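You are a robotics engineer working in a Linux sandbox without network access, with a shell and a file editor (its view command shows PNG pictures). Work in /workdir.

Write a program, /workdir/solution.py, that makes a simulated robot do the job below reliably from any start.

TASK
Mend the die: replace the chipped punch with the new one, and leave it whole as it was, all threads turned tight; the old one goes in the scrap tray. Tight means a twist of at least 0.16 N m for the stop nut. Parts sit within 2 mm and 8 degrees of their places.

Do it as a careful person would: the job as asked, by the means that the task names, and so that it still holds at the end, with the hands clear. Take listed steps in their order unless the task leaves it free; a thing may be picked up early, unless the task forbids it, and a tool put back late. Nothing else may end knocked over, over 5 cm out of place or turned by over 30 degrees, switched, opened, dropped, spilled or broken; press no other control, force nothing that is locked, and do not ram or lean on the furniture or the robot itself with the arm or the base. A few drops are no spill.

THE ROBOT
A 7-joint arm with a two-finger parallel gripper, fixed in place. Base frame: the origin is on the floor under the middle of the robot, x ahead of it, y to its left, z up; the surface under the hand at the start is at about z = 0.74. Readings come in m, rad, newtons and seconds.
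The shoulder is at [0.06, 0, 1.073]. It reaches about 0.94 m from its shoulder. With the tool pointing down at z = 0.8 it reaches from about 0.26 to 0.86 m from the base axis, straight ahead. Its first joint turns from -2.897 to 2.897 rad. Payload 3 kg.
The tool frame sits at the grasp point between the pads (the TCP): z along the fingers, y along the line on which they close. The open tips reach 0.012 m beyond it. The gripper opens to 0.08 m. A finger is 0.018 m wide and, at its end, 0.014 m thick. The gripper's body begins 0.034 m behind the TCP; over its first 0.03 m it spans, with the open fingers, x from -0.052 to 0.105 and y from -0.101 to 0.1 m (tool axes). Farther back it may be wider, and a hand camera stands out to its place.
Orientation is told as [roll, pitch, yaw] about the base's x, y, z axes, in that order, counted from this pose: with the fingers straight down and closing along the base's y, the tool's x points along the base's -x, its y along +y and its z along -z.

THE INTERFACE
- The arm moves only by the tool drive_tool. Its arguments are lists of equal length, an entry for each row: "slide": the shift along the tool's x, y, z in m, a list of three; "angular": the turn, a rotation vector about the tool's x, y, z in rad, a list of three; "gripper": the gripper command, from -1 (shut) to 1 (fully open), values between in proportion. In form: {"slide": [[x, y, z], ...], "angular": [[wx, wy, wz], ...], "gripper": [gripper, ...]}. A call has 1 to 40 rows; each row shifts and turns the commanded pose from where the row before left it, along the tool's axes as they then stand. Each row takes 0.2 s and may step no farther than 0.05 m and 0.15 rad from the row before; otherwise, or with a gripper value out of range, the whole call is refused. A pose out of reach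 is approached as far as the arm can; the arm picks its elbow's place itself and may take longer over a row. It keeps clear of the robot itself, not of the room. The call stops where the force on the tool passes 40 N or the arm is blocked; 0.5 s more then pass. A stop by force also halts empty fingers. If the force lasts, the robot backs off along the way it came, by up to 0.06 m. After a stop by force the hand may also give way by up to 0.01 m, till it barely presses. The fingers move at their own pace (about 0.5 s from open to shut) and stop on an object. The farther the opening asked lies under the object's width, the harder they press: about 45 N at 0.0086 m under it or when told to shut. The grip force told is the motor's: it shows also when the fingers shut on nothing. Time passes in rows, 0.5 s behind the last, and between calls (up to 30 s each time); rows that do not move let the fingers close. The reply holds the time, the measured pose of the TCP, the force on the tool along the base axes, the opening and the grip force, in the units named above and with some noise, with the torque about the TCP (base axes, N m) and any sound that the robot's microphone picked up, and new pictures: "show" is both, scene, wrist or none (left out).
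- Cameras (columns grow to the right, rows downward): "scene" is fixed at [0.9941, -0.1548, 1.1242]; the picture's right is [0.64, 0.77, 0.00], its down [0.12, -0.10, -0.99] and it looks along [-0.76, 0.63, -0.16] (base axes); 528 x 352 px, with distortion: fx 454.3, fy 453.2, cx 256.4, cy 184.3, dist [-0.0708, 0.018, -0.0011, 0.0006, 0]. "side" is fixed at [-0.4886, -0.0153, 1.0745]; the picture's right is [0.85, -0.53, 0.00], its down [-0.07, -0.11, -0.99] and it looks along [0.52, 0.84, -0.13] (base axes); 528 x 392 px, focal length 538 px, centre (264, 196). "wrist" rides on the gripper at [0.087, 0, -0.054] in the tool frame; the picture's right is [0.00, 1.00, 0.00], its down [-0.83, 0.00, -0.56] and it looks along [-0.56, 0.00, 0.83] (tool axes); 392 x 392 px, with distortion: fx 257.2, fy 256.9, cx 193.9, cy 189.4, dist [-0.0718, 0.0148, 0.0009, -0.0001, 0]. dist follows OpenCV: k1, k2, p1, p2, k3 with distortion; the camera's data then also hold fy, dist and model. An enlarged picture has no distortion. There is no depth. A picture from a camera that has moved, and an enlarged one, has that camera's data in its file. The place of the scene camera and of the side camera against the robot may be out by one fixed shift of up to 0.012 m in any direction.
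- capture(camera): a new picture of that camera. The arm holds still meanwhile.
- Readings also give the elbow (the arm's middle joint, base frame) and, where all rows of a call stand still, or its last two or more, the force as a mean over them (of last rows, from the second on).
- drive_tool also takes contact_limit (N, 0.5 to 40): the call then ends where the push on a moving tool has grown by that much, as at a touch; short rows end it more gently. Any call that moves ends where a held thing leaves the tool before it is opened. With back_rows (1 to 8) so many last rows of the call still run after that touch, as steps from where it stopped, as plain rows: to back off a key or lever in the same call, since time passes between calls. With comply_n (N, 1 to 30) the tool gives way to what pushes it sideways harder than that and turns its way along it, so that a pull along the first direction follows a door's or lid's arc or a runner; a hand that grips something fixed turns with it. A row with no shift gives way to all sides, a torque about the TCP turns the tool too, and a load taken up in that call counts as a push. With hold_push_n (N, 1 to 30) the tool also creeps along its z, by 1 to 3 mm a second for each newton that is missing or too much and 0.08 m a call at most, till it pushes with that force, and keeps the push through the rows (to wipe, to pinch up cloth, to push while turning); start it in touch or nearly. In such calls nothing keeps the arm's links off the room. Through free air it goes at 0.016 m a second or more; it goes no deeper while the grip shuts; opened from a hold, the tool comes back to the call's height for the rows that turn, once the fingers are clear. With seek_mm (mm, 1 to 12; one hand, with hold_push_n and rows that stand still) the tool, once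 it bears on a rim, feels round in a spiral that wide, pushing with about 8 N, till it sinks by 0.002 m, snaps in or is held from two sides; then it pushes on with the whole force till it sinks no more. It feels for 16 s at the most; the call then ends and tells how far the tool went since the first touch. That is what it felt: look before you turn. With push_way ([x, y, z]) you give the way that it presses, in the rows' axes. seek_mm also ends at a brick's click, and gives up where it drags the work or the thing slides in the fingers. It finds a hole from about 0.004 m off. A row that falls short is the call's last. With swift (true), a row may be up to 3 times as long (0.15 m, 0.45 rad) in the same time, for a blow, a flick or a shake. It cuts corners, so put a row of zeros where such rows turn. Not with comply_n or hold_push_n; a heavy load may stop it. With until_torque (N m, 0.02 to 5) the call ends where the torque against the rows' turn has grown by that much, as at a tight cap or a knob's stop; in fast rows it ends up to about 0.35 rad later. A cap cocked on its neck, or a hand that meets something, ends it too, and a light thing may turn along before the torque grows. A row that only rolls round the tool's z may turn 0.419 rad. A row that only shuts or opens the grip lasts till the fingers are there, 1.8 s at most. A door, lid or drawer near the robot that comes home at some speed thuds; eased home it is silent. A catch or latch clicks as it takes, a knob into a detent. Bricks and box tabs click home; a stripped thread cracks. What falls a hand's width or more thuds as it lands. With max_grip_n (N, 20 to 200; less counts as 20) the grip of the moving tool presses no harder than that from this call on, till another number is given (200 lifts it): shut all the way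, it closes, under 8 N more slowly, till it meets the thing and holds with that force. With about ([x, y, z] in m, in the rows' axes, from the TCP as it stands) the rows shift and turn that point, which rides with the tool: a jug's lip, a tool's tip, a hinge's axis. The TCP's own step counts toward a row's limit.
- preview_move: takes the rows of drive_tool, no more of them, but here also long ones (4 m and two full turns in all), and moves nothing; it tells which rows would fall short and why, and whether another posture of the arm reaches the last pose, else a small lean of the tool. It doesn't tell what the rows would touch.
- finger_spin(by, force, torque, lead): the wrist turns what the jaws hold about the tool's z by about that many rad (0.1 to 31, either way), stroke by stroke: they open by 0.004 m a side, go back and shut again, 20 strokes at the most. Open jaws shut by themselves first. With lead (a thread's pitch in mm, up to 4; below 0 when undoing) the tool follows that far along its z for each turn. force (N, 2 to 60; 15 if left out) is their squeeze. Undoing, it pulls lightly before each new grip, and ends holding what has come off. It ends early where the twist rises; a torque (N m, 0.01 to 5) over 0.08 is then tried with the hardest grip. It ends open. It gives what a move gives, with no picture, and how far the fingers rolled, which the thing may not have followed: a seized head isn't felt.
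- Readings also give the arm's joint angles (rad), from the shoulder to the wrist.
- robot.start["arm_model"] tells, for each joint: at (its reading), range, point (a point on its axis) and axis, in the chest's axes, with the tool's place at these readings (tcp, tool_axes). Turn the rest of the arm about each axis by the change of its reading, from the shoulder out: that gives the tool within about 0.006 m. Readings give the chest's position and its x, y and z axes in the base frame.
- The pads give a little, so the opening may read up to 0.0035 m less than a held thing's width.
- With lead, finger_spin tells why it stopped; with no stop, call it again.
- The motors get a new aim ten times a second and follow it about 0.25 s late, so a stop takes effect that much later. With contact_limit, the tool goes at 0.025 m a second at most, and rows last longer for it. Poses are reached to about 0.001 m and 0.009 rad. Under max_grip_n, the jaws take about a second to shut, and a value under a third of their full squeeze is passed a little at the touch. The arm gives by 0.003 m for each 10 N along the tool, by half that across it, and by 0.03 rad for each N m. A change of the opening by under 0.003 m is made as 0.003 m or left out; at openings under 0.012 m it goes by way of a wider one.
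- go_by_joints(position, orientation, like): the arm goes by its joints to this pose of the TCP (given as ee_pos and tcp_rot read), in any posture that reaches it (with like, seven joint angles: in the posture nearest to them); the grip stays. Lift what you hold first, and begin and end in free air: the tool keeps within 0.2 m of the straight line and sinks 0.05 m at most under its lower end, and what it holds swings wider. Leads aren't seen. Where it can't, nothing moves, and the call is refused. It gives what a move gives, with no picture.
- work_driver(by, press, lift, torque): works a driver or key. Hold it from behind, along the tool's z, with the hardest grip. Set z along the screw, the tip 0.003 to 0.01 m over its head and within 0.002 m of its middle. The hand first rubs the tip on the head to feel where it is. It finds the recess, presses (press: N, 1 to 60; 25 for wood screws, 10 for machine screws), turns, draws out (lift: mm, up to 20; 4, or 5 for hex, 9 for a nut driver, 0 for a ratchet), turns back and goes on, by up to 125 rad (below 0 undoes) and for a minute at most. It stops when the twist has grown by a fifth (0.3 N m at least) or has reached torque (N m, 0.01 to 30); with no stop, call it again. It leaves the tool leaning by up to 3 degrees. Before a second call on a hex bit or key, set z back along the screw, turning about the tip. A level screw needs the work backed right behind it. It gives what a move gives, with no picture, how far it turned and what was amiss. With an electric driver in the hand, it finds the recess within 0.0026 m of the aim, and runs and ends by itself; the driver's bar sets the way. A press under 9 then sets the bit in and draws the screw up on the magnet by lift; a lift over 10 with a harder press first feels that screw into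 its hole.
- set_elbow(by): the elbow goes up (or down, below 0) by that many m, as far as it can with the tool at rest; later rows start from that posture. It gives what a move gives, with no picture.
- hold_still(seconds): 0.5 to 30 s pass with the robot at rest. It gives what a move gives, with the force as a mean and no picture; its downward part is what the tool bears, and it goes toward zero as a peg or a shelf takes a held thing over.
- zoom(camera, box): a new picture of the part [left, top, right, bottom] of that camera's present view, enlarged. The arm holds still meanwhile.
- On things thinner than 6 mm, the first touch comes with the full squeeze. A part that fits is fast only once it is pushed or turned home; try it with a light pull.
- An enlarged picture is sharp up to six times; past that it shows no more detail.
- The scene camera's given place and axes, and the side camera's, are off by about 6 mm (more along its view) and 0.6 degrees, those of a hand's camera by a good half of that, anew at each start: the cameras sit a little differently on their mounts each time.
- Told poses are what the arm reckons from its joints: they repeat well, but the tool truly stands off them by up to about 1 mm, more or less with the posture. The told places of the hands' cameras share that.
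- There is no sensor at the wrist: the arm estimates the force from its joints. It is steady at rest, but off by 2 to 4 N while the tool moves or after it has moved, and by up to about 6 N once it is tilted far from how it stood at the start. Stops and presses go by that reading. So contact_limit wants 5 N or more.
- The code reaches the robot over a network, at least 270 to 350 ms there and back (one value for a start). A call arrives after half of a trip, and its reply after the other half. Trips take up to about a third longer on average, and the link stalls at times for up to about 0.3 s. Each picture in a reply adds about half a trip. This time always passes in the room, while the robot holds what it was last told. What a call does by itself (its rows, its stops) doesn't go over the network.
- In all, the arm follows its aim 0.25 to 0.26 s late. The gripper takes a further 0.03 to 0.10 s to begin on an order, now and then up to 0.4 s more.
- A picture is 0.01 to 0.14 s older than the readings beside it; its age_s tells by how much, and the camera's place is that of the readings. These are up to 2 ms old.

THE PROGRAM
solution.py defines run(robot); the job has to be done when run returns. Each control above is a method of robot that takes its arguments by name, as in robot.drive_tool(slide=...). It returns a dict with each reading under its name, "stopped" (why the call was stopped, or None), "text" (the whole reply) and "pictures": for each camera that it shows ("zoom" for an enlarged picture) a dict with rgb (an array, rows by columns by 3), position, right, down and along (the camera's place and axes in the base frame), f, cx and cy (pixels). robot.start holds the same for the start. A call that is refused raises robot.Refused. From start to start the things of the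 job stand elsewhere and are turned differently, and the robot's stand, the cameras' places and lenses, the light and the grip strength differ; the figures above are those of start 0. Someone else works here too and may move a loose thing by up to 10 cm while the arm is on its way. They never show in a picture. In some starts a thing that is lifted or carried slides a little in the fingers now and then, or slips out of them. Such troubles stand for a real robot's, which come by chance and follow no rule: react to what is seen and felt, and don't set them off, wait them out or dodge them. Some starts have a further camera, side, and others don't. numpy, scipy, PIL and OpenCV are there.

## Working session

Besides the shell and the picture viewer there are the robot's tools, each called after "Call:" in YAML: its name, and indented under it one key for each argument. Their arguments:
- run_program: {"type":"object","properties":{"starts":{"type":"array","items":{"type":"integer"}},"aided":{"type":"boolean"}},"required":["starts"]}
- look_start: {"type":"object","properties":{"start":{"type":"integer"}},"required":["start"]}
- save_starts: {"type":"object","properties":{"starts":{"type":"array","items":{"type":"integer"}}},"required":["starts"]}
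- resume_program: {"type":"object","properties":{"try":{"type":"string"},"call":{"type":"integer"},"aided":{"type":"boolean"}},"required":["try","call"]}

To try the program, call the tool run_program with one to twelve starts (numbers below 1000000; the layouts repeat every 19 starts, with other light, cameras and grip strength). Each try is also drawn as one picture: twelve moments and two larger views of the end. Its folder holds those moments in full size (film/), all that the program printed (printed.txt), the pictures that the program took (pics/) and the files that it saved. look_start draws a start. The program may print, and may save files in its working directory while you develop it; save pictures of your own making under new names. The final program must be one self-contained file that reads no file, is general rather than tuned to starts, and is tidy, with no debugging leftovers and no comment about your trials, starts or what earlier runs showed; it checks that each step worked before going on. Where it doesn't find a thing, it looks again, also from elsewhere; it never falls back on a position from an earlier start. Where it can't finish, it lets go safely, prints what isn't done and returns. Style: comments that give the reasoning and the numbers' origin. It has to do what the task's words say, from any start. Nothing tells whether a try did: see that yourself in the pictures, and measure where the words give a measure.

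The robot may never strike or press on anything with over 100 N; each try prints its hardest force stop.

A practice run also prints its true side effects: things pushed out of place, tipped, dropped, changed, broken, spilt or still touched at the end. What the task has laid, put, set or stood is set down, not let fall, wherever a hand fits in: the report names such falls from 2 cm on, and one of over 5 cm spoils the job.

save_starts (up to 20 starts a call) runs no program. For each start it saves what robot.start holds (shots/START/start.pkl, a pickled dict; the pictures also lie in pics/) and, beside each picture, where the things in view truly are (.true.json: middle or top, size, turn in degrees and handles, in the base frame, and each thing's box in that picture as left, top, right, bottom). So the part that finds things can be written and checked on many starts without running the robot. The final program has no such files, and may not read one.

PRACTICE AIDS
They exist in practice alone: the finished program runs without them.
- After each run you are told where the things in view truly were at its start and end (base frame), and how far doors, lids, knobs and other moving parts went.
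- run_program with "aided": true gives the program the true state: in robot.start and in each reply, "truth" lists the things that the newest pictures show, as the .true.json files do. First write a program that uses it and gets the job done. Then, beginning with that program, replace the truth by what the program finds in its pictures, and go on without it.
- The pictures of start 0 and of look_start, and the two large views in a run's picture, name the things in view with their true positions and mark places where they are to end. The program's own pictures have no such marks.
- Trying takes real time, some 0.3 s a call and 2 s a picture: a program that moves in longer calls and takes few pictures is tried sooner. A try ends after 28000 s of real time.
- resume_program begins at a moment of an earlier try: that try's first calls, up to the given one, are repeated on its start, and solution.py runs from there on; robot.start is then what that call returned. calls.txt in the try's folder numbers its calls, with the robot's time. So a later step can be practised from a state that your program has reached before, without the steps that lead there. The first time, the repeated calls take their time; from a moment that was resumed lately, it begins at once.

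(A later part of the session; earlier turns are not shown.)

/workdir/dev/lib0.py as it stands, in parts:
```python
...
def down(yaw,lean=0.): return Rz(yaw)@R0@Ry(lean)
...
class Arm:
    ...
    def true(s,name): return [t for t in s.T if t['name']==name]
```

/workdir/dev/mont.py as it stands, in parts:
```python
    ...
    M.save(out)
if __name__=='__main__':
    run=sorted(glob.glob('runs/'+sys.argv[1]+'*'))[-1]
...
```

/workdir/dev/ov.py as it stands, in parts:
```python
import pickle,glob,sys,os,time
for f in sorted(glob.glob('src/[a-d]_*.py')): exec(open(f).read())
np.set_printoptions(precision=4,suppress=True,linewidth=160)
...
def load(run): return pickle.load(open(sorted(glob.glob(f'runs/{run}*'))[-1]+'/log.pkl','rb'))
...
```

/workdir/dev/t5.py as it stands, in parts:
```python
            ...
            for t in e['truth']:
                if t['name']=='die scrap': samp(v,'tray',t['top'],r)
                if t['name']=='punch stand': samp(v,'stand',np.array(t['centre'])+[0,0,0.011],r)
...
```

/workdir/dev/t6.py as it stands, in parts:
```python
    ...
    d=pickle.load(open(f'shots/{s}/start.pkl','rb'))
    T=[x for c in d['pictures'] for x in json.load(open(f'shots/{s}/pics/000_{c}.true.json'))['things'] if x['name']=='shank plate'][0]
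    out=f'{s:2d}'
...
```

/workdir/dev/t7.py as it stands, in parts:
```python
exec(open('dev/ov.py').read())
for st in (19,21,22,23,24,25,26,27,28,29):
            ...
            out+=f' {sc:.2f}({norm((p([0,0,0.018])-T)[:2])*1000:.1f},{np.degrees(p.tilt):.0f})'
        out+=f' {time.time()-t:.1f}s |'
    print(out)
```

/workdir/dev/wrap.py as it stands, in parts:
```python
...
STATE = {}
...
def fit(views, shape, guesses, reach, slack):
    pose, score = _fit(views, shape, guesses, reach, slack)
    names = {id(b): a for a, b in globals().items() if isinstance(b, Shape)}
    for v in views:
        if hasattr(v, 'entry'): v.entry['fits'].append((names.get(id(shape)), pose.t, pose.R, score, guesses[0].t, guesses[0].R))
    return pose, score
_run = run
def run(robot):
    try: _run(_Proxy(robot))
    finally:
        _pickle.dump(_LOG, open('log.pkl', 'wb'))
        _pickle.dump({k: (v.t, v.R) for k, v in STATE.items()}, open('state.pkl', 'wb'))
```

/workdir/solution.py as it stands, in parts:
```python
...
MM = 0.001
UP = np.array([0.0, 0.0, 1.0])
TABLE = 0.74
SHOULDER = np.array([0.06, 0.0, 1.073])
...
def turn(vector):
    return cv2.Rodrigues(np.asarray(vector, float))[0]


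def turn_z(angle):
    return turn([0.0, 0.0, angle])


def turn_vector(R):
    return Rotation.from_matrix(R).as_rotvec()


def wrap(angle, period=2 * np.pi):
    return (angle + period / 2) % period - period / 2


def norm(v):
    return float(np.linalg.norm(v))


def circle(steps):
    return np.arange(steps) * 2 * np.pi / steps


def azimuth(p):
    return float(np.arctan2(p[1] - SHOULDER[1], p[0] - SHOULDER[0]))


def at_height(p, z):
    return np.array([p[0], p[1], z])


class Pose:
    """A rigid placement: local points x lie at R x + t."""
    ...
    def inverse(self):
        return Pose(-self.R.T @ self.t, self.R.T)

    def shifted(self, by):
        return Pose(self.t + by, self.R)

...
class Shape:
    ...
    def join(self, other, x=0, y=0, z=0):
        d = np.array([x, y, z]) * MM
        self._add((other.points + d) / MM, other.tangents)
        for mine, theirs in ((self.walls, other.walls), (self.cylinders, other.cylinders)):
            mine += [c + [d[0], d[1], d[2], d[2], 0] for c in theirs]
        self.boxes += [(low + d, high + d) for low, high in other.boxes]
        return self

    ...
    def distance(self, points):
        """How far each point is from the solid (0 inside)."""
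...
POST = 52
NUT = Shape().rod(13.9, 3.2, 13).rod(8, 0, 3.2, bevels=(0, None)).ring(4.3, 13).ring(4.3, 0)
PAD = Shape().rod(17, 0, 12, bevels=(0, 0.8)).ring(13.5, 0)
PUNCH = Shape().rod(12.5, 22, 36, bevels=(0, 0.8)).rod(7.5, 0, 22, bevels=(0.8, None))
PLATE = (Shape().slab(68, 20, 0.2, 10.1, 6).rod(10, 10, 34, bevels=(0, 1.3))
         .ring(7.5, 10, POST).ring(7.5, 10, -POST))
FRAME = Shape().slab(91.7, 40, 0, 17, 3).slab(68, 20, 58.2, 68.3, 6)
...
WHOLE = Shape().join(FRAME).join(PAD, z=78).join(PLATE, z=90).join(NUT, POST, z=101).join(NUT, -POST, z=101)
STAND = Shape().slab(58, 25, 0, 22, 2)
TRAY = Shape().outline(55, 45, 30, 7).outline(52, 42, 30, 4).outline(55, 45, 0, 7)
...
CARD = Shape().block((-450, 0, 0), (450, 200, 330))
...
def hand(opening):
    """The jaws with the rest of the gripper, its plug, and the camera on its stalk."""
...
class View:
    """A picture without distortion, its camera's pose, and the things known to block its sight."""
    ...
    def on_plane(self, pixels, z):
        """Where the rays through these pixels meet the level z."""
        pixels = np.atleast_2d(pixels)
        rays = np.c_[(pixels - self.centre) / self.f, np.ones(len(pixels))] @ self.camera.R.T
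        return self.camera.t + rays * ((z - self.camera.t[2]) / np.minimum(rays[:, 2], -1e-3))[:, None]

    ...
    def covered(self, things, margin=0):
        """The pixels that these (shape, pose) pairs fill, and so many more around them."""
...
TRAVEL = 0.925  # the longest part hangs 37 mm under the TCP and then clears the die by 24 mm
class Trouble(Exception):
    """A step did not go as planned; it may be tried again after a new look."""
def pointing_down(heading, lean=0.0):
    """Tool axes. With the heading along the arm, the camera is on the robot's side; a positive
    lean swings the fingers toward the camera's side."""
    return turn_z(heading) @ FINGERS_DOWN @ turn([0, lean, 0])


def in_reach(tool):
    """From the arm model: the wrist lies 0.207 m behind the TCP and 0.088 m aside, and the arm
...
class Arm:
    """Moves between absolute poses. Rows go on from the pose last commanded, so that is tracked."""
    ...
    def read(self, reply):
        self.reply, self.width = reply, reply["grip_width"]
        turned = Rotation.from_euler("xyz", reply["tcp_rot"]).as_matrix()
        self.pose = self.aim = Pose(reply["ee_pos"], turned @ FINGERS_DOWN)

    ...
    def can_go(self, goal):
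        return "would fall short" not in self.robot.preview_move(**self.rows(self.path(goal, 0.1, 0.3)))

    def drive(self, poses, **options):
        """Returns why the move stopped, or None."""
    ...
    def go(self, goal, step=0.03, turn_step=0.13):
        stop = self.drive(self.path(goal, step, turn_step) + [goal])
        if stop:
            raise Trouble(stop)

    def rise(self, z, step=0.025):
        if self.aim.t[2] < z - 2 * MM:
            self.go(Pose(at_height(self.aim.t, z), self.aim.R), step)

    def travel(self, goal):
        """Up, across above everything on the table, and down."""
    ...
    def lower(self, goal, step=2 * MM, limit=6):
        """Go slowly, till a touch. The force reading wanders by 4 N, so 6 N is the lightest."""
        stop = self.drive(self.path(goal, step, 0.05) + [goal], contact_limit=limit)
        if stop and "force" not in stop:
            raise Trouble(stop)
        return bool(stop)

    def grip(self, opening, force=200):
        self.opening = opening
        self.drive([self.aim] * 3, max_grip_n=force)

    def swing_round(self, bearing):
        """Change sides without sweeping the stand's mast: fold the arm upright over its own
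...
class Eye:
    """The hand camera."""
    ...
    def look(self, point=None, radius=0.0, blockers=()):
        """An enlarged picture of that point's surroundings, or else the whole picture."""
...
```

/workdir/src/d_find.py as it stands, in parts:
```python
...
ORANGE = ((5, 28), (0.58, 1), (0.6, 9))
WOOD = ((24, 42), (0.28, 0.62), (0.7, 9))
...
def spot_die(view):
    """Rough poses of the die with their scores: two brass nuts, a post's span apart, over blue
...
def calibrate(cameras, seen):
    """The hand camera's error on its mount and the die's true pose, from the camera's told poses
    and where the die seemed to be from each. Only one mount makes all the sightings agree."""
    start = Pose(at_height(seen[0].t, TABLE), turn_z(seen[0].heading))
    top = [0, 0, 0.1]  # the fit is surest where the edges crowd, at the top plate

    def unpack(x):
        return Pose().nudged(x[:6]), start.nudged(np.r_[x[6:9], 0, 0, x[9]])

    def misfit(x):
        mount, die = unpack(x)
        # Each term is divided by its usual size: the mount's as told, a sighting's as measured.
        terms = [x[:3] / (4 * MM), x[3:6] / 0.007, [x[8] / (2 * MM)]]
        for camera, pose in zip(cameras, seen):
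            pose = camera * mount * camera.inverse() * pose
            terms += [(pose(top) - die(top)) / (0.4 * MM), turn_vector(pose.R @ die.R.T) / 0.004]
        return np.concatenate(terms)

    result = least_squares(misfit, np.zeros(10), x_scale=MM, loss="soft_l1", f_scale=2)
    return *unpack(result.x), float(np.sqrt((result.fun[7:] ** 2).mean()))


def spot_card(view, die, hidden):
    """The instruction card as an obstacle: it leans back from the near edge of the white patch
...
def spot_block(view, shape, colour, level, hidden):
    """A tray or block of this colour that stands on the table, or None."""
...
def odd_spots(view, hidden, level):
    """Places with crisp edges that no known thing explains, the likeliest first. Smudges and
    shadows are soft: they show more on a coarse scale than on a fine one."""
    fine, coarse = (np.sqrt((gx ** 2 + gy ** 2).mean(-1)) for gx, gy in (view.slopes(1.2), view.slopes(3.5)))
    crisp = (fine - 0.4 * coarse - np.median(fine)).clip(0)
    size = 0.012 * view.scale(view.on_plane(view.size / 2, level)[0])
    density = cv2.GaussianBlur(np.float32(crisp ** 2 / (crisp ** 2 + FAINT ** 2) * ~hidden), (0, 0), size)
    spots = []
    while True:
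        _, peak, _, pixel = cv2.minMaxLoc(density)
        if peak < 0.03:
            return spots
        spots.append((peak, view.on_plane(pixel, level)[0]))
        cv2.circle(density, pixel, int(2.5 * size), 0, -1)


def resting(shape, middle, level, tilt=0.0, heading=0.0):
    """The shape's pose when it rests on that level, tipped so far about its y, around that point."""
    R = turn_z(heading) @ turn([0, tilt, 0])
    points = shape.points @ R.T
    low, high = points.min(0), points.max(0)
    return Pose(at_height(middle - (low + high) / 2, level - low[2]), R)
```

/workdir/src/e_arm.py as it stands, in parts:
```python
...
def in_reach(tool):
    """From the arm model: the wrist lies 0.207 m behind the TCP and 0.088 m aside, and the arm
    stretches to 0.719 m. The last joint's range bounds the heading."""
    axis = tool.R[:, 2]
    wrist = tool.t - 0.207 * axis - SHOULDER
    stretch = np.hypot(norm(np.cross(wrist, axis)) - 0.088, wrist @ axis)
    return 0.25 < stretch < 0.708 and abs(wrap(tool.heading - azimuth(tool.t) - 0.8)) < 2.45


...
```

```bash
cd /workdir && python - <<'E'
s=open('src/d_find.py').read()
a=s.index('    spots = []\n    while True:'); b=s.index('def resting')
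s=s[:a]+'''    spots = []
    _, peak, _, pixel = cv2.minMaxLoc(density)
    while peak > 0.1:  # a punch gives 0.2 to 0.6
        spots.append(view.on_plane(pixel, level)[0])
        cv2.circle(density, pixel, int(2.5 * size), 0, -1)
        _, peak, _, pixel = cv2.minMaxLoc(density)
    return spots


'''+s[b:]
open('src/d_find.py','w').write(s)
E
cat > src/f_bench.py <<'E'


# ---------------------------------------------------------------- the bench: what is where

HOVER = 0.045 * UP  # from here the camera sees a part whole, just ahead of the fingertips
FOUND = 0.55  # a part's edges agree by 0.7 to 0.9 where it is, and under 0.5 elsewhere


class Unfinished(Exception):
    """The job can't be carried on."""


class Part:
    """A loose part. The pads take it across `width`, at the height `grip` on its axis, with that
    point `depth` beyond the TCP (mm). `tilts` are the other ways it can lie on a table."""

    def __init__(self, name, shape, width, grip, depth, tilts, turns=24):
        self.name, self.shape, self.tilts = name, shape, tilts
        self.width, self.grip, self.depth = width * MM, grip * MM, depth * MM
        self.opening = self.width + 12 * MM
        self.turns = [Pose(R=turn_z(a)) for a in circle(turns)]  # those that leave it the same
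        self.round = turns > 2
        self.middle = (shape.points.min(0) + shape.points.max(0)) / 2
        self.radius = float(np.linalg.norm(shape.points - self.middle, axis=1).max())
        self.pose = self.seat = None

    def hold(self, lean, depth, spin):
        """The part's pose in the tool frame, for a hand that leans so far from its axis."""
        R = pointing_down(spin, lean).T
        return Pose([0, 0, depth] - R @ [0, 0, self.grip], R)

    def near(self, pose, gap, angle):
        """Is the part within that gap and angle of the pose?"""
        off = pose.inverse() * self.pose
        askew = 0 if self.round else abs(wrap(off.heading, np.pi))
        return norm(off(self.middle) - self.middle) < gap and max(off.tilt, askew) < angle


class Bench:
    """Finds the things on the table and keeps track of them."""

    def __init__(self, robot, arm, eye):
        self.robot, self.arm, self.eye = robot, arm, eye
        self.die = self.card = self.tray = self.stand = None
        # Each depth leaves the fingertips, 12 mm beyond the TCP, 1.5 to 3 mm above what is below.
        self.nuts = [Part(name, NUT, 27.8, 8, 5.5, (np.pi, np.pi / 2)) for name in ("left nut", "right nut")]
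        self.plate = Part("shank plate", PLATE, 20, 24, 1, (np.pi / 2, 2.0), turns=2)
        self.pad = Part("backing pad", PAD, 34, 6, 8, (np.pi, np.pi / 2))
        self.old, self.new = (Part(name, PUNCH, 25, 29, 8, (1.4, np.pi)) for name in ("chipped punch", "new punch"))
        self.parts = [*self.nuts, self.plate, self.pad, self.old, self.new]

    def things(self, but=None):
        """Shape and pose of all that is known to be on the table."""
        pairs = [(FRAME, self.die), (CARD, self.card), (TRAY, self.tray), (STAND, self.stand)]
        pairs += [(part.shape, part.pose) for part in self.parts if part is not but]
        return [pair for pair in pairs if pair[1] is not None]

    def gap(self, shape, pose, but=None):
        """The least distance from the shape to anything on the table."""
        gaps = [1.0]
        for other, where in self.things(but):
            relative = where.inverse() * pose
            gaps.append(other.distance(relative(shape.points[::3])).min())
            if len(other.points) and gaps[-1] < 0.05:
                gaps.append(shape.distance(relative.inverse()(other.points[::2])).min())
        return min(gaps)

    def view_from(self, point, distance, sides, slant):
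        """Bring the camera to look at the point, from the first of these sides (headings from the
        arm's own) that the arm can manage. Returns whether there was one."""
        for side in sides:
            tool = self.eye.stance(point, distance, azimuth(point) + side, slant)
            if in_reach(tool) and self.gap(hand(80), tool) > 0.015 and self.arm.can_go(tool):
                self.arm.travel(tool)
                return True
        return False

    def find_die(self):
        self.arm.opening = 0.08  # wide open, the fingers hide the least
        for guess in self.die_guesses():
            point = guess([0, 0, 0.06])
            if not self.view_from(point, 0.36, [0], 0.6):
                self.arm.swing_round(azimuth(point))
                self.view_from(point, 0.36, [0], 0.6)
            for _, rough in spot_die(self.eye.look())[:3]:
                view = self.eye.look(rough([0, 0, 0.06]), 0.14)
                guesses = [rough * Pose(R=turn_z(a)) for a in np.arange(-0.3, 0.31, 0.06)]
                pose, score = fit([view], WHOLE, guesses, (0.02, 0.02, 0), (0.01, 0.01, 0.01, 0.02, 0.02, 0.06))
                if score > 0.65 and self.measure_die(Pose(at_height(pose.t, TABLE), turn_z(pose.heading))):
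                    return
        raise Unfinished("the die was not found")

    def die_guesses(self):
        """Where the cameras show it at the start, and then the table's sectors one by one."""
        guesses = [guess for picture in self.robot.start["pictures"].values() for guess in spot_die(View(picture))]
        tried = []
        for _, pose in sorted(guesses, key=lambda guess: -guess[0]):
            if len(tried) < 4 and all(norm(pose.t - place) > 0.1 for place in tried):
                tried.append(pose.t)
                yield pose
        for bearing in (0, 0.55, 1.1, 1.65, -0.55, -1.1, -1.65):
            yield Pose(at_height(SHOULDER + 0.7 * turn_z(bearing)[:, 0], TABLE))

    def measure_die(self, rough):
        """Close views from all round give the die to a few tenths of a millimetre, and the
        camera's error on its mount with it. The flat view is the one that fixes heights."""
        cameras, seen = [], []
        for side, slant in ((-1.2, 0.6), (0, 1.0), (0, 0.6), (1.6, 0.6), (3.1, 0.6)):
            if self.view_from(rough([0, 0, 0.1]), 0.17, [side], slant):
                view = self.eye.look(rough([0, 0, 0.08]), 0.1)
                pose, score = fit([view], WHOLE, [rough], (0.014, 0.014, 0.01), [0.01] * 3 + [0.03] * 3)
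                if score > 0.65:
                    cameras.append(view.told)
                    seen.append(pose)
        if len(seen) < 3:
            return False
        self.eye.mount, self.die = calibrate(cameras, seen)
        seats = [(-POST, 101), (POST, 101), (0, 90), (0, 78), (0, 46), (0, 46)]
        for part, (x, z) in zip(self.parts, seats):
            part.seat = self.die * Pose([x * MM, 0, z * MM])
            part.pose = None if part is self.new else part.seat
        return True

    def overlook(self, point, sides=(3.1, 2.4, 1.6, 0), slant=0.0):
        """A whole picture around the point, which also updates the tray and the stand. Leaning
        the hand outward (side 3.1) lets the camera look straight down at full reach."""
        self.arm.opening = 0.08
        if not self.view_from(point, 0.38, sides, slant):
            return None
        view = self.eye.look()
        hidden = view.covered(view.blockers, 4)
        if self.card is None:
            self.card = spot_card(view, self.die, hidden | view.covered(self.things(), 3))
        hidden |= view.covered([(CARD, self.card)] if self.card else [])
        self.tray = spot_block(view, TRAY, ORANGE, self.die.t[2], hidden) or self.tray
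        self.stand = spot_block(view, STAND, WOOD, self.die.t[2], hidden) or self.stand
        return view

    def overlooks(self, centre):
        """Views of the table, from the centre outward; what they miss may show from aside."""
        shifts = sorted(product((0, 0.25, -0.25, 0.5, -0.5), (0, -0.2)), key=norm)
        stances = [(shift, {}) for shift in shifts]
        stances[4:4] = [((0, 0), {"sides": [side], "slant": 0.5}) for side in (3.1, 1.6, 0, -1.5)]
        for shift, way in stances:
            view = self.overlook(at_height(centre + self.die.R[:, :2] @ shift, self.die.t[2]), **way)
            if view:
                yield view

    def find_tray(self, centre):
        self.tray = None
        if not any(self.tray for _ in self.overlooks(centre)):
            raise Unfinished("the scrap tray was not found")

    def search(self, part, centre):
        """Find a part whose place is not known."""
        part.pose, level = None, self.die.t[2]
        for view in self.overlooks(centre):
            hidden = view.covered(view.blockers, 6) | view.covered(self.things(), 3)
            for spot in odd_spots(view, hidden, level + part.middle[2])[:4]:
                close = self.eye.look(spot, part.radius + 0.022, self.things())
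                for tilt in (0, *part.tilts):
                    headings = [0] if part.round and np.sin(tilt) < 0.1 else circle(24)
                    guesses = [resting(part.shape, spot, level, tilt, self.die.heading + a) for a in headings]
                    pose, score = fit([close], part.shape, guesses, (0.02, 0.02, 0), self.slack(part, guesses[0]))
                    if score > FOUND:
                        part.pose = pose
                        return
        raise Unfinished(f"the {part.name} was not found")

    @staticmethod
    def slack(part, pose):
        """The freedoms of a part that rests on something: its height is known, and so is its tilt
        if it stands flat."""
        if np.sin(pose.tilt) > 0.05:
            return 0.005, 0.005, 0.001, 0.1, 0.1, 0.1
        return 0.005, 0.005, 0.0002, 0, 0, 0 if part.round else 0.1

    def see(self, part, reach):
        """Is the part within reach of where it was thought to be? If so, take its pose anew."""
        view = self.eye.look(part.pose(part.middle), 1.1 * part.radius + reach, self.things(but=part))
        pose, score = fit([view], part.shape, [part.pose], (reach, reach, 0), self.slack(part, part.pose))
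        if score > FOUND:
            part.pose = pose
        return score > FOUND
E
cat > src/g_job.py <<'E'


# ---------------------------------------------------------------- choosing grips

class Planner:
    """Chooses how the hand stands to a part, so that it is in reach and clear of all else."""

    def __init__(self, bench):
        self.bench = bench

    def stance(self, part, poses, hold, limit=np.inf):
        """(cost, tool pose, part pose): the best way to have the part, held so, at one of the
        poses, which come with their own costs. None if there is none under the limit."""
        bench, options, best = self.bench, [], None
        usual = bench.die.heading + np.pi / 2  # closing along the die, the camera toward the robot
        shape = hand(round(part.opening / MM))
        for (cost, pose), turned in product(poses, part.turns):
            tool = pose * turned * hold.inverse()
            if (tool.R[2, 2] < -0.4 and abs(tool.R[2, 1]) < 0.3
                    and in_reach(tool) and in_reach(Pose(at_height(tool.t, TRAVEL), tool.R))):
                cost += 0.3 * abs(wrap(tool.heading - usual)) + 5 * abs(tool.R[2, 1])
                options.append((cost, tool, pose * turned))
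        for cost, tool, pose in sorted(options, key=lambda option: option[0]):
            if cost >= limit:
                break
            gap = min(tool(shape.points)[:, 2].min() - bench.die.t[2],
                      shape.distance((tool.inverse() * pose)(part.shape.points)).min())
            cost += max(0, 1 - gap / (2 * MM))
            for height in (0, 0.015, 0.03, 0.05, 0.08):  # the hand comes and goes straight up
                if gap > 1.2 * MM:
                    around = bench.gap(shape, tool.shifted(height * UP), but=part)
                    gap = min(gap, around)
                    cost += 0.4 * max(0, 1 - around / (6 * MM))
            if gap > 1.2 * MM and cost < limit:
                best, limit = (cost, tool, pose), cost
        return best

    def grasp(self, part, goals, upright):
        """The tool pose for a grip that also serves to put the part at a goal, or None. Seats in
        the die want an upright hand; elsewhere it may lean."""
        leans = [0] if upright else sorted(wrap(circle(48)), key=abs)
        spins = [0] if part.round else [np.pi / 2, 0]
        best, limit = None, np.inf
        for lean, spin, depth in product(leans, spins, sorted({part.depth, 8 * MM, 11 * MM})):
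            cost = abs(lean) + (depth - part.depth) / (2 * MM)
            hold = part.hold(lean, depth, spin)
            start = cost < limit and self.stance(part, [(cost, part.pose)], hold, limit)
            end = start and self.stance(part, goals, hold, limit - start[0])
            if end:
                best, limit = start[1], start[0] + end[0]
        return best

    def free_spots(self, part, shunned, tilt=0.0):
        """Poses on the table in front of the die, with room around them for the fingers."""
        bench, spots = self.bench, []
        for x, y in sorted(product(np.arange(-3, 4) * 0.07, (-0.11, -0.17, -0.23)), key=norm):
            middle = bench.die([x, y, 0])
            headings = circle(8) if tilt else [0]
            poses = [resting(part.shape, middle, middle[2], tilt, bench.die.heading + a) for a in headings]
            if (bench.gap(part.shape, poses[0], but=part) > 0.032
                    and all(norm((middle - place)[:2]) > part.radius + 0.03 for place in shunned)):
                spots.append([(norm([x, y]), pose) for pose in poses])
        return [spot for poses in spots[:3] for spot in poses]

    def in_tray(self, part):
        """Poses on the tray's floor. At the end of its reach the arm has to lean, and then the
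        part tips a little as it is let go, or is laid down."""
        tray, poses = self.bench.tray, []
        for x, y, tilt in product((0, -0.02, 0.02), (0, -0.012, 0.012), (0, 0.15, 1.35)):
            middle = tray([x, y, 4 * MM])
            for heading in circle(4) if tilt > 1 else [azimuth(middle) + np.pi]:
                poses.append((10 * norm([x, y]) + 4 * min(tilt, 0.3), resting(part.shape, middle, middle[2], tilt, heading)))
        return poses


# ---------------------------------------------------------------- the job

PITCH = 1.25  # mm a turn: 8.7 mm of thread in the seven turns that a nut takes
THREAD_START = 7.2 * MM  # how far above its seat a loose nut rests on its stud
TIGHT = 0.16


class Job:
    def __init__(self, robot):
        self.robot = robot
        self.arm = Arm(robot)
        self.eye = Eye(robot, self.arm)
        self.bench = Bench(robot, self.arm, self.eye)
        self.planner = Planner(self.bench)
        self.held = self.hold = None  # the part in the fingers, and its pose in the tool frame
        self.shunned = []  # spots on the table where a part could not be set down

    def steps(self):
        bench = self.bench
        steps = [("find the die, the tray and the new punch", self.survey, ())]
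        steps += [(f"take off the {part.name}", self.park, (part,)) for part in (*bench.nuts, bench.plate, bench.pad)]
        steps += [("put the chipped punch in the scrap tray", self.scrap, (bench.old,))]
        steps += [(f"fit the {part.name}", self.seat, (part,)) for part in (bench.new, bench.pad, bench.plate)]
        steps += [(f"screw the {nut.name} tight", self.screw_on, (nut,)) for nut in bench.nuts]
        return steps + [("check the die and the tray", self.inspect, ())]

    def survey(self):
        bench = self.bench
        bench.find_die()
        bench.search(bench.new, bench.die([0, 0.03, 0]))
        if bench.tray is None:
            bench.find_tray(bench.die([0, 0.03, 0]))

    def park(self, part):
        self.bring(part, lambda: self.planner.free_spots(part, self.shunned))

    def scrap(self, part):
        self.bring(part, lambda: self.planner.in_tray(part))

    def seat(self, part, above=0.0):
        self.bring(part, lambda: [(0, part.seat.shifted(above * UP))], exact=True)

    # ---- moving a part

    def bring(self, part, goals, exact=False):
        """Move the part to one of the goals. If no one grip serves both ends, as for a part that
        lies on its side, it goes by way of a free spot and is gripped anew."""
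        for _ in range(10):
            try:
                aims, final = self.take(part, goals, exact)
                if self.put(part, aims, exact and final) and final:
                    return
            except Trouble as trouble:
                print(f"{part.name}: {trouble}")
                self.recover(part)
        raise Unfinished(f"the {part.name} would not go to its place")

    def take(self, part, goals, exact):
        """Pick the part up. Returns where it can go with this grip, and if that is the goal."""
        arm, bench, planner = self.arm, self.bench, self.planner
        seated = part.near(part.seat, 12 * MM, 0.1)
        for aims, final in ((goals, True), (lambda: planner.free_spots(part, self.shunned), False),
                            (lambda: planner.free_spots(part, self.shunned, np.pi / 2), False)):
            tool = planner.grasp(part, aims(), upright=seated or exact and final)
            if tool:
                break
        else:
            raise Unfinished(f"there is no room to grip the {part.name}")
        expected = part.pose
        arm.rise(TRAVEL)
        arm.opening = part.opening
        arm.travel(tool.shifted(HOVER))
        if not bench.see(part, 0.015):
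            part.pose = None
            raise Trouble("it is not where it was")
        if not part.near(expected, 4 * MM, 0.15):
            raise Trouble("it has shifted")
        tool = part.pose * expected.inverse() * tool
        if arm.lower(tool, 4 * MM, 10):
            raise Trouble("the fingers touched something on the way down")
        if seated and part in bench.nuts:
            self.unscrew(part)
        else:
            arm.grip(0, 40)
        self.held, self.hold, part.pose = part, arm.pose.inverse() * part.pose, None
        self.feel_hold()
        arm.rise(arm.aim.t[2] + 0.03, 5 * MM)  # slowly while it may still be in a bore or on posts
        arm.rise(TRAVEL)
        return aims, final

    def feel_hold(self):
        """The pads give by up to 3.5 mm; any other opening means that the grip is not on the part."""
        if not -4.5 * MM < self.arm.width - self.held.width < 2.5 * MM:
            raise Trouble("it is not in the fingers")

    def see_hold(self):
        """Measure how the part sits in the fingers, as it may have slid."""
        self.feel_hold()
        part, tool = self.held, self.arm.pose
        pose = tool * self.hold
        view = self.eye.look(pose(part.middle), 1.1 * part.radius + 0.01, self.bench.things())
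        slack = (MM, MM, 3 * MM, 0.05, 0.05, 0.05 * (not part.round or pose.tilt > 0.1))
        pose, score = fit([view], part.shape, [pose], (0, 0, 8 * MM), slack)
        if score > FOUND:
            self.hold = tool.inverse() * pose

    def put(self, part, aims, exact):
        """Set the held part down at one of the aims. Returns whether it is seen there."""
        arm, bench = self.arm, self.bench
        self.see_hold()
        plan = self.planner.stance(part, aims(), self.hold)
        if plan is None:
            raise Trouble("there is no room to set it down")
        _, tool, goal = plan
        arm.travel(tool.shifted(0.03 * UP))  # the deepest seat is 24 mm
        self.see_hold()
        tool = goal * self.hold.inverse()
        arm.go(tool.shifted(0.028 * UP))
        touched = arm.lower(tool.shifted(-0.008 * UP))
        if exact and arm.pose.t[2] - tool.t[2] > 2 * MM:
            self.feel_in(tool)
        short = arm.pose.t[2] - tool.t[2]
        if not touched or short > (2 * MM if exact else 5 * MM):
            if not exact:
                self.shunned.append(goal.t)
            raise Trouble(f"it stopped {short / MM:.1f} mm above its place")
        self.release()
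        arm.go(Pose(arm.aim.t + HOVER, arm.aim.R), 0.01)
        part.pose = goal
        if not bench.see(part, 0.008):
            part.pose = None
            raise Trouble("it is not seen where it was set down")
        return not exact or part.near(goal, 2 * MM, 0.1)

    def feel_in(self, tool):
        """The part bears on the rim of its seat: feel round for the way in."""
        self.arm.drive([self.arm.aim] * 3, hold_push_n=10, seek_mm=4)

    def release(self):
        part, self.held = self.held, None
        part.pose = self.arm.pose * self.hold
        self.arm.grip(part.opening)

    def recover(self, part):
        raise Unfinished("trouble")

    # ---- threads

    def onto_nut(self, nut):
        """Measure how high the nut stands on its stud and bring the open fingers around it."""
        arm = self.arm
        view = self.eye.look(nut.pose(nut.middle), 0.028, self.bench.things(but=nut))
        pose, score = fit([view], NUT, [nut.pose], (0, 0, 8 * MM), (0.3 * MM, 0.3 * MM, 3 * MM, 0, 0, 0))
        if score < FOUND:
            raise Trouble("it is not seen on its stud")
        nut.pose = pose
        arm.go(Pose(pose([0, 0, nut.grip + nut.depth]), pointing_down(arm.aim.heading)))

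    def spin(self, nut, way, torque):
        """One run of strokes; way is 1 to screw on and -1 to undo. Returns why it stopped."""
        arm = self.arm
        arm.read(self.robot.finger_spin(by=31 * way, force=15, torque=torque, lead=PITCH * way))
        arm.opening = nut.opening
        return arm.reply["stopped"]

    def twist(self, angle, rate=0.04):
        """Turn the hand about its axis; clockwise from above is positive."""
        self.arm.go(self.arm.aim * Pose(R=turn_z(angle)), turn_step=rate)

    def unscrew(self, nut):
        """Ends with the nut off its thread and in the fingers."""
        arm = self.arm
        arm.grip(0)  # only the hardest grip breaks a tight nut loose
        self.twist(-0.8)
        for _ in range(8):
            self.spin(nut, -1, 1.0)
            if arm.width < nut.width + 2.5 * MM:
                arm.grip(0, 40)
                nut.pose = Pose(arm.pose([0, 0, nut.grip + nut.depth]), nut.pose.R)
                return
            self.onto_nut(nut)
        raise Unfinished(f"the {nut.name} does not come off")

    def screw_on(self, nut):
        arm = self.arm
        self.seat(nut, THREAD_START)
        arm.lower(Pose(nut.pose([0, 0, nut.grip + nut.depth]), pointing_down(arm.aim.heading)), 4 * MM, 10)
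        for _ in range(8):
            self.spin(nut, 1, 0.25)
            self.onto_nut(nut)
            if nut.near(nut.seat, 1.0 * MM, 0.1) and arm.reply and self.tighten(nut) >= TIGHT + 0.02:
                arm.rise(TRAVEL)
                return
        raise Unfinished(f"the {nut.name} is not tight")

    def tighten(self, nut):
        """Turn the nut with the hardest grip till the pads slip, and return the twist that it
        held. The wrist's own friction is read with open fingers and taken off."""
        arm = self.arm

        def torque():
            readings = []
            for _ in range(12):
                self.twist(0.04)
                readings.append(arm.reply["torque"][2])
            return np.mean(readings)

        centre = nut.pose([0, 0, nut.grip + nut.depth])
        arm.go(Pose(centre, pointing_down(azimuth(centre) + 2.6)))
        self.twist(0.1)
        free = torque()
        arm.grip(0)
        self.twist(1.5)
        loaded = torque()
        print(f"{nut.name}: twist {loaded - free:.3f} N m at a grip of {arm.reply['finger_force']} N")
        arm.grip(nut.opening)
        return loaded - free

    def inspect(self):
        self.arm.rise(TRAVEL + 0.05)


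def run(robot):
    job = Job(robot)
    steps = job.steps()
    for i, (_, step, arguments) in enumerate(steps):
        try:
            step(*arguments)
        except (Trouble, Unfinished, robot.Refused) as reason:
            print(f"Stopped: {reason}. Not done: " + "; ".join(name for name, _, _ in steps[i:]) + ".")
            return
    print("The die is mended.")
E
python - <<'E'
s=open('/workdir/src/d_find.py').read()
s=s.replace("""    result = least_squares(misfit, np.zeros(10), x_scale=MM, loss="soft_l1", f_scale=2)
    return *unpack(result.x), float(np.sqrt((result.fun[7:] ** 2).mean()))""","""    return unpack(least_squares(misfit, np.zeros(10), x_scale=MM, loss="soft_l1", f_scale=2).x)""")
open('/workdir/src/d_find.py','w').write(s)
s=open('/workdir/dev/wrap.py').read()
s=s.replace("    return pose, score\n_run","""    if hasattr(views[0], 'entry'):
        d = guesses[0].inverse() * pose
        print('   fit', _sys._getframe(1).f_code.co_name, names.get(id(shape)), f'{score:.2f}', 'at', pose.t, 'moved', np.round((pose.t - guesses[0].t) * 1000, 1), 'tilt', round(np.degrees(pose.tilt), 1), 'turn', np.round(np.degrees(turn_vector(d.R)), 1), file=STATE['proxy'].log, flush=True)
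    return pose, score
_init = Job.__init__
def _keep(self, robot): _init(self, robot); STATE['job'] = self; STATE['proxy'] = robot
Job.__init__ = _keep
import builtins as _b
def print(*a, **k):
    if 'file' not in k: _b.print('>>>', *a, file=STATE['proxy'].log, flush=True)
    _b.print(*a, **k)
_run""")
s=s.replace("""        _pickle.dump({k: (v.t, v.R) for k, v in STATE.items()}, open('state.pkl', 'wb'))""","""        b = STATE['job'].bench
        _pickle.dump({k: (v.t, v.R) for k, v in dict(die=b.die, card=b.card, tray=b.tray, stand=b.stand).items() if v}, open('state.pkl', 'wb'))""")
open('/workdir/dev/wrap.py','w').write(s)
E
cat > mk.sh <<'E'
#!/bin/sh
# ./mk.sh dev -> solution.py with the logging wrapper; ./mk.sh -> plain
cd /workdir; cat src/*.py > solution.py
[ "$1" = dev ] && cat dev/wrap.py $2 >> solution.py
python -c "import solution" && wc -l solution.py
E
chmod +x mk.sh; ./mk.sh dev; sed -i "s/src\/\[a-d\]_\*.py/src\/*.py/" dev/ov.py
cat > dev/t8.py <<'E'
exec(open('dev/ov.py').read())
import json
class Dummy: pass
def bench_for(s):
    T={}
    for c in ('scene','side','wrist'):
        for x in json.load(open(f'shots/{s}/pics/000_{c}.true.json'))['things']: T[x['name']]=x
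    b=Bench(None,None,None); sp=T['shank plate']; b.die=Pose(at_height(sp['centre'],0.74),turn_z(np.radians(sp['yaw'])))
    for part,(x,z) in zip(b.parts,[(-POST, 101), (POST, 101), (0, 90), (0, 78), (0, 46), (0, 46)]):
        part.pose=part.seat=b.die*Pose([x*MM,0,z*MM])
    b.tray=Pose(at_height(T['die scrap']['top'],0.74),turn_z(np.radians(T['die scrap']['yaw'])))
    b.stand=b.die*Pose([0.19,0.1,0]); b.card=b.die*Pose([0,0.085 if s==6 else 0.14 if s in(5,8) else 0.16,0],turn([-0.47,0,0]))
    b.new.pose=resting(PUNCH,np.array(T['punch']['centre']),0.74,0,b.die.heading)
    if s==4: b.stand=Pose([0.66,0.263,0.74],turn_z(np.radians(-75))); b.new.pose=resting(PUNCH,np.array(T['punch']['centre']),0.74,1.35,-0.1)
    return b
def desc(b,tool): return f'h{np.degrees(wrap(tool.heading-b.die.heading-np.pi/2)):.0f}/l{np.degrees(np.arccos(-tool.R[2,2].clip(-1,1))):.0f}'
def sim(b,part,goals,exact):
    P=Planner(b); out=''
    for _ in range(4):
        seated=part.near(part.seat,0.012,0.1)
        for aims,final in ((goals,True),(lambda:P.free_spots(part,[]),False),(lambda:P.free_spots(part,[],np.pi/2),False)):
            tool=P.grasp(part,aims(),seated or exact and final)
            if tool: break
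        else: return out+' NOGRIP'
        hold=tool.inverse()*part.pose; part.pose=None
        c,t2,goal=P.stance(part,aims(),hold); part.pose=goal
        out+=f' {desc(b,tool)}>{desc(b,t2)}'+(f'(t{np.degrees(goal.tilt):.0f})' if goal.tilt>0.01 else '')
        if final: return out
    return out+' LOOP'
if __name__=='__main__':
  for s in range(19):
    b=bench_for(s); P=Planner(b); t=time.time(); out=f'{s}'
    for p in (*b.nuts,b.plate,b.pad): out+=sim(b,p,lambda:P.free_spots(p,[]),False)
    out+=' | old'+sim(b,b.old,lambda:P.in_tray(b.old),False)+' | new'
    for p in (b.new,b.pad,b.plate,*b.nuts): out+=sim(b,p,lambda:[(0,p.seat.shifted(UP*0.0072*(p in b.nuts)))],True)+(' |' if p is b.new else '')
    print(out.replace('h0/l0','.').replace('h-0/l0','.'),f'{time.time()-t:.1f}s')
E
python dev/t8.py
```

```text
1261 solution.py
0 .>. .>. .>. h30/l0>. | old h30/l0>h-19/l9(t9) | new .>h30/l0 | .>h30/l0 .>. .>. .>. 1.0s
1 .>. .>. .>. h30/l0>. | old h30/l0>h4/l0 | new .>h30/l0 | .>h30/l0 .>. .>. .>. 1.0s
2 .>. .>. .>. h30/l0>. | old h30/l0>h7/l0 | new h15/l8>h-0/l8 .>h30/l0 | .>h30/l0 .>. .>. .>. 1.1s
3 .>. .>. .>. h30/l0>. | old h30/l0>h1/l0 | new .>h30/l0 | .>h30/l0 .>. .>. .>. 1.0s
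4 .>. .>. .>. h30/l0>. | old h30/l0>h-3/l0 | new h-6/l2>h0/l15(t90) h0/l52>h0/l38 .>h30/l0 | .>h30/l0 .>. .>. .>. 1.4s
5 .>. .>. .>. h30/l0>. | old h30/l0>h-7/l0 | new h-15/l0>h30/l0 | .>h30/l0 .>. .>. .>. 1.1s
6 .>. .>. .>. h-30/l0>. | old h-30/l0>h1/l0 | new .>h30/l0 | .>h30/l0 .>. .>. .>. 1.0s
7 .>. .>. .>. h30/l0>. | old h30/l0>h3/l0 | new h-180/l23>h0/l23 .>h30/l0 | .>h30/l0 .>. .>. .>. 1.2s
8 .>. .>. .>. h30/l0>. | old h30/l0>h4/l0 | new .>h30/l0 | .>h30/l0 .>. .>. .>. 1.0s
9 .>. .>. .>. h30/l0>. | old h30/l0>h-2/l0 | new .>h30/l0 | .>h30/l0 .>. .>. .>. 1.0s
10 .>. .>. .>. h30/l0>. | old h30/l0>h3/l0 | new .>h30/l0 | .>h30/l0 .>. .>. .>. 1.0s
11 .>. .>. .>. h30/l0>. | old h30/l0>h-4/l0 | new h30/l0>h30/l0 | .>h30/l0 .>. .>. .>. 1.0s
12 .>. .>. .>. h30/l0>. | old h30/l0>h-19/l9(t9) | new h15/l0>h30/l0 | .>h30/l0 .>. .>. .>. 1.0s
13 .>. .>. .>. h30/l0>. | old h30/l0>h-5/l0 | new .>h30/l0 | .>h30/l0 .>. .>. .>. 1.0s
14 .>. .>. .>. h30/l0>. | old h30/l0>h-2/l0 | new h-15/l0>h30/l0 | .>h30/l0 .>. .>. .>. 1.0s
15 .>. .>. .>. h-30/l0>. | old h-30/l0>h-6/l0 | new .>h30/l0 | .>h30/l0 .>. .>. .>. 1.0s
16 .>. .>. .>. h30/l0>. | old h30/l0>h-2/l0 | new h0/l8>h0/l8 .>h30/l0 | .>h30/l0 .>. .>. .>. 1.2s
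17 .>. .>. .>. h30/l0>. | old h30/l0>h-2/l0 | new NOGRIP | .>h30/l0 .>. .>. .>. 1.4s
18 .>. .>. .>. h30/l0>. | old h30/l0>h-2/l0 | new h15/l0>h30/l0 | .>h30/l0 .>. .>. .>. 1.0s
```

```bash
cd /workdir && cat > dev/t9.py <<'E'
__name__='x'
exec(open('dev/t8.py').read())
for s in (17,7):
  b=bench_for(s)
  for p in b.parts[:5]: p.pose=None
  part=b.new; H=hand(37); res=[]
  for lean in np.radians(np.arange(-60,61,4)):
    for depth in (0.008,0.011,0.014):
        hold=part.hold(lean,depth,0)
        for a in circle(48):
            tool=part.pose*Pose(R=turn_z(a))*hold.inverse()
            ax=tool.R[:,2]; w=tool.t-0.207*ax-SHOULDER; st=np.hypot(norm(np.cross(w,ax))-0.088,w@ax)
            if st<0.716:
                g=min(b.gap(H,tool.shifted(h*UP),but=part) for h in (0,0.03)); g=min(g,tool(H.points)[:,2].min()-0.74)
                if g>0.001: res.append((round(g*1000,1),round(st,3),desc(b,tool),round(np.degrees(lean)),depth,round(wrap(tool.heading-azimuth(tool.t)-0.8)+0.8,2)))
  print(s,len(res)); 
  for r in sorted(res,reverse=True)[:6]+sorted(res,key=lambda r:r[1])[:6]: print(r)
E
python dev/t9.py
```

```text
17 42
(np.float64(11.1), np.float64(0.716), 'h-165/l8', 8, 0.014, 3.07)
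(np.float64(7.2), np.float64(0.713), 'h158/l12', 12, 0.014, 2.41)
(np.float64(6.7), np.float64(0.71), 'h165/l12', 12, 0.014, 2.54)
(np.float64(5.6), np.float64(0.716), 'h-158/l8', 8, 0.014, 3.2)
(np.float64(5.6), np.float64(0.704), 'h-173/l12', 12, 0.014, 2.94)
(np.float64(5.2), np.float64(0.703), 'h-165/l12', 12, 0.014, 3.07)
(np.float64(1.6), np.float64(0.692), 'h30/l16', -16, 0.014, 0.19)
(np.float64(1.6), np.float64(0.694), 'h38/l16', -16, 0.014, 0.32)
(np.float64(1.6), np.float64(0.694), 'h-143/l16', 16, 0.014, 3.46)
(np.float64(1.6), np.float64(0.696), 'h45/l16', -16, 0.014, 0.45)
(np.float64(1.6), np.float64(0.696), 'h-135/l16', 16, 0.014, 3.59)
(np.float64(1.1), np.float64(0.7), 'h52/l16', -16, 0.014, 0.58)
7 78
(np.float64(14.7), np.float64(0.716), 'h-150/l12', 12, 0.014, 3.36)
(np.float64(14.5), np.float64(0.715), 'h-173/l12', 12, 0.014, 2.97)
(np.float64(13.7), np.float64(0.715), 'h-158/l12', 12, 0.014, 3.23)
(np.float64(13.5), np.float64(0.715), 'h-165/l12', 12, 0.014, 3.1)
(np.float64(12.9), np.float64(0.716), 'h-158/l12', 12, 0.011, 3.23)
(np.float64(12.8), np.float64(0.716), 'h-165/l12', 12, 0.011, 3.1)
(np.float64(1.6), np.float64(0.683), 'h-158/l24', 24, 0.014, 3.23)
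(np.float64(1.4), np.float64(0.684), 'h-173/l24', 24, 0.014, 2.97)
(np.float64(3.2), np.float64(0.684), 'h-150/l24', 24, 0.014, 3.36)
(np.float64(1.1), np.float64(0.685), 'h-173/l24', 24, 0.011, 2.97)
(np.float64(1.6), np.float64(0.686), 'h-158/l24', 24, 0.008, 3.23)
(np.float64(2.6), np.float64(0.686), 'h-150/l24', 24, 0.011, 3.36)
```

```bash
cd /workdir && sed -i 's/0.25 < stretch < 0.708/0.25 < stretch < 0.711/' src/e_arm.py && python - <<'E'
s=open('src/g_job.py').read()
s=s.replace("sorted(wrap(circle(48)), key=abs)","sorted(wrap(circle(90)), key=abs)").replace("sorted({part.depth, 8 * MM, 11 * MM})","part.depth + np.array([0, 3, 6]) * MM")
s=s.replace("cost = abs(lean) + (depth - part.depth) / (2 * MM)","cost = abs(lean) + 0.3 * bool(lean) + ((depth - part.depth) / (5 * MM)) ** 2")
open('src/g_job.py','w').write(s)
E
python dev/t8.py | grep -E "^(0|2|4|7|16|17) "; ./mk.sh dev
```

```text
0 .>. .>. .>. h30/l0>. | old h30/l0>h-19/l9(t9) | new .>h30/l0 | .>h30/l0 .>. .>. .>. 1.2s
2 .>. .>. .>. h30/l0>. | old h30/l0>h7/l0 | new h0/l4>h0/l4 .>h30/l0 | .>h30/l0 .>. .>. .>. 1.3s
4 .>. .>. .>. h30/l0>. | old h30/l0>h-3/l0 | new h-6/l5>h0/l18(t90) h0/l54>h0/l36 .>h30/l0 | .>h30/l0 .>. .>. .>. 2.1s
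7 .>. .>. .>. h30/l0>. | old h30/l0>h3/l0 | new h-165/l16>h-0/l16 .>h30/l0 | .>h30/l0 .>. .>. .>. 1.4s
16 .>. .>. .>. h30/l0>. | old h30/l0>h-2/l0 | new h0/l8>h0/l8 .>h30/l0 | .>h30/l0 .>. .>. .>. 1.4s
17 .>. .>. .>. h30/l0>. | old h30/l0>h-2/l0 | new h-165/l12>h-0/l12 .>h30/l0 | .>h30/l0 .>. .>. .>. 1.6s
1261 solution.py
```

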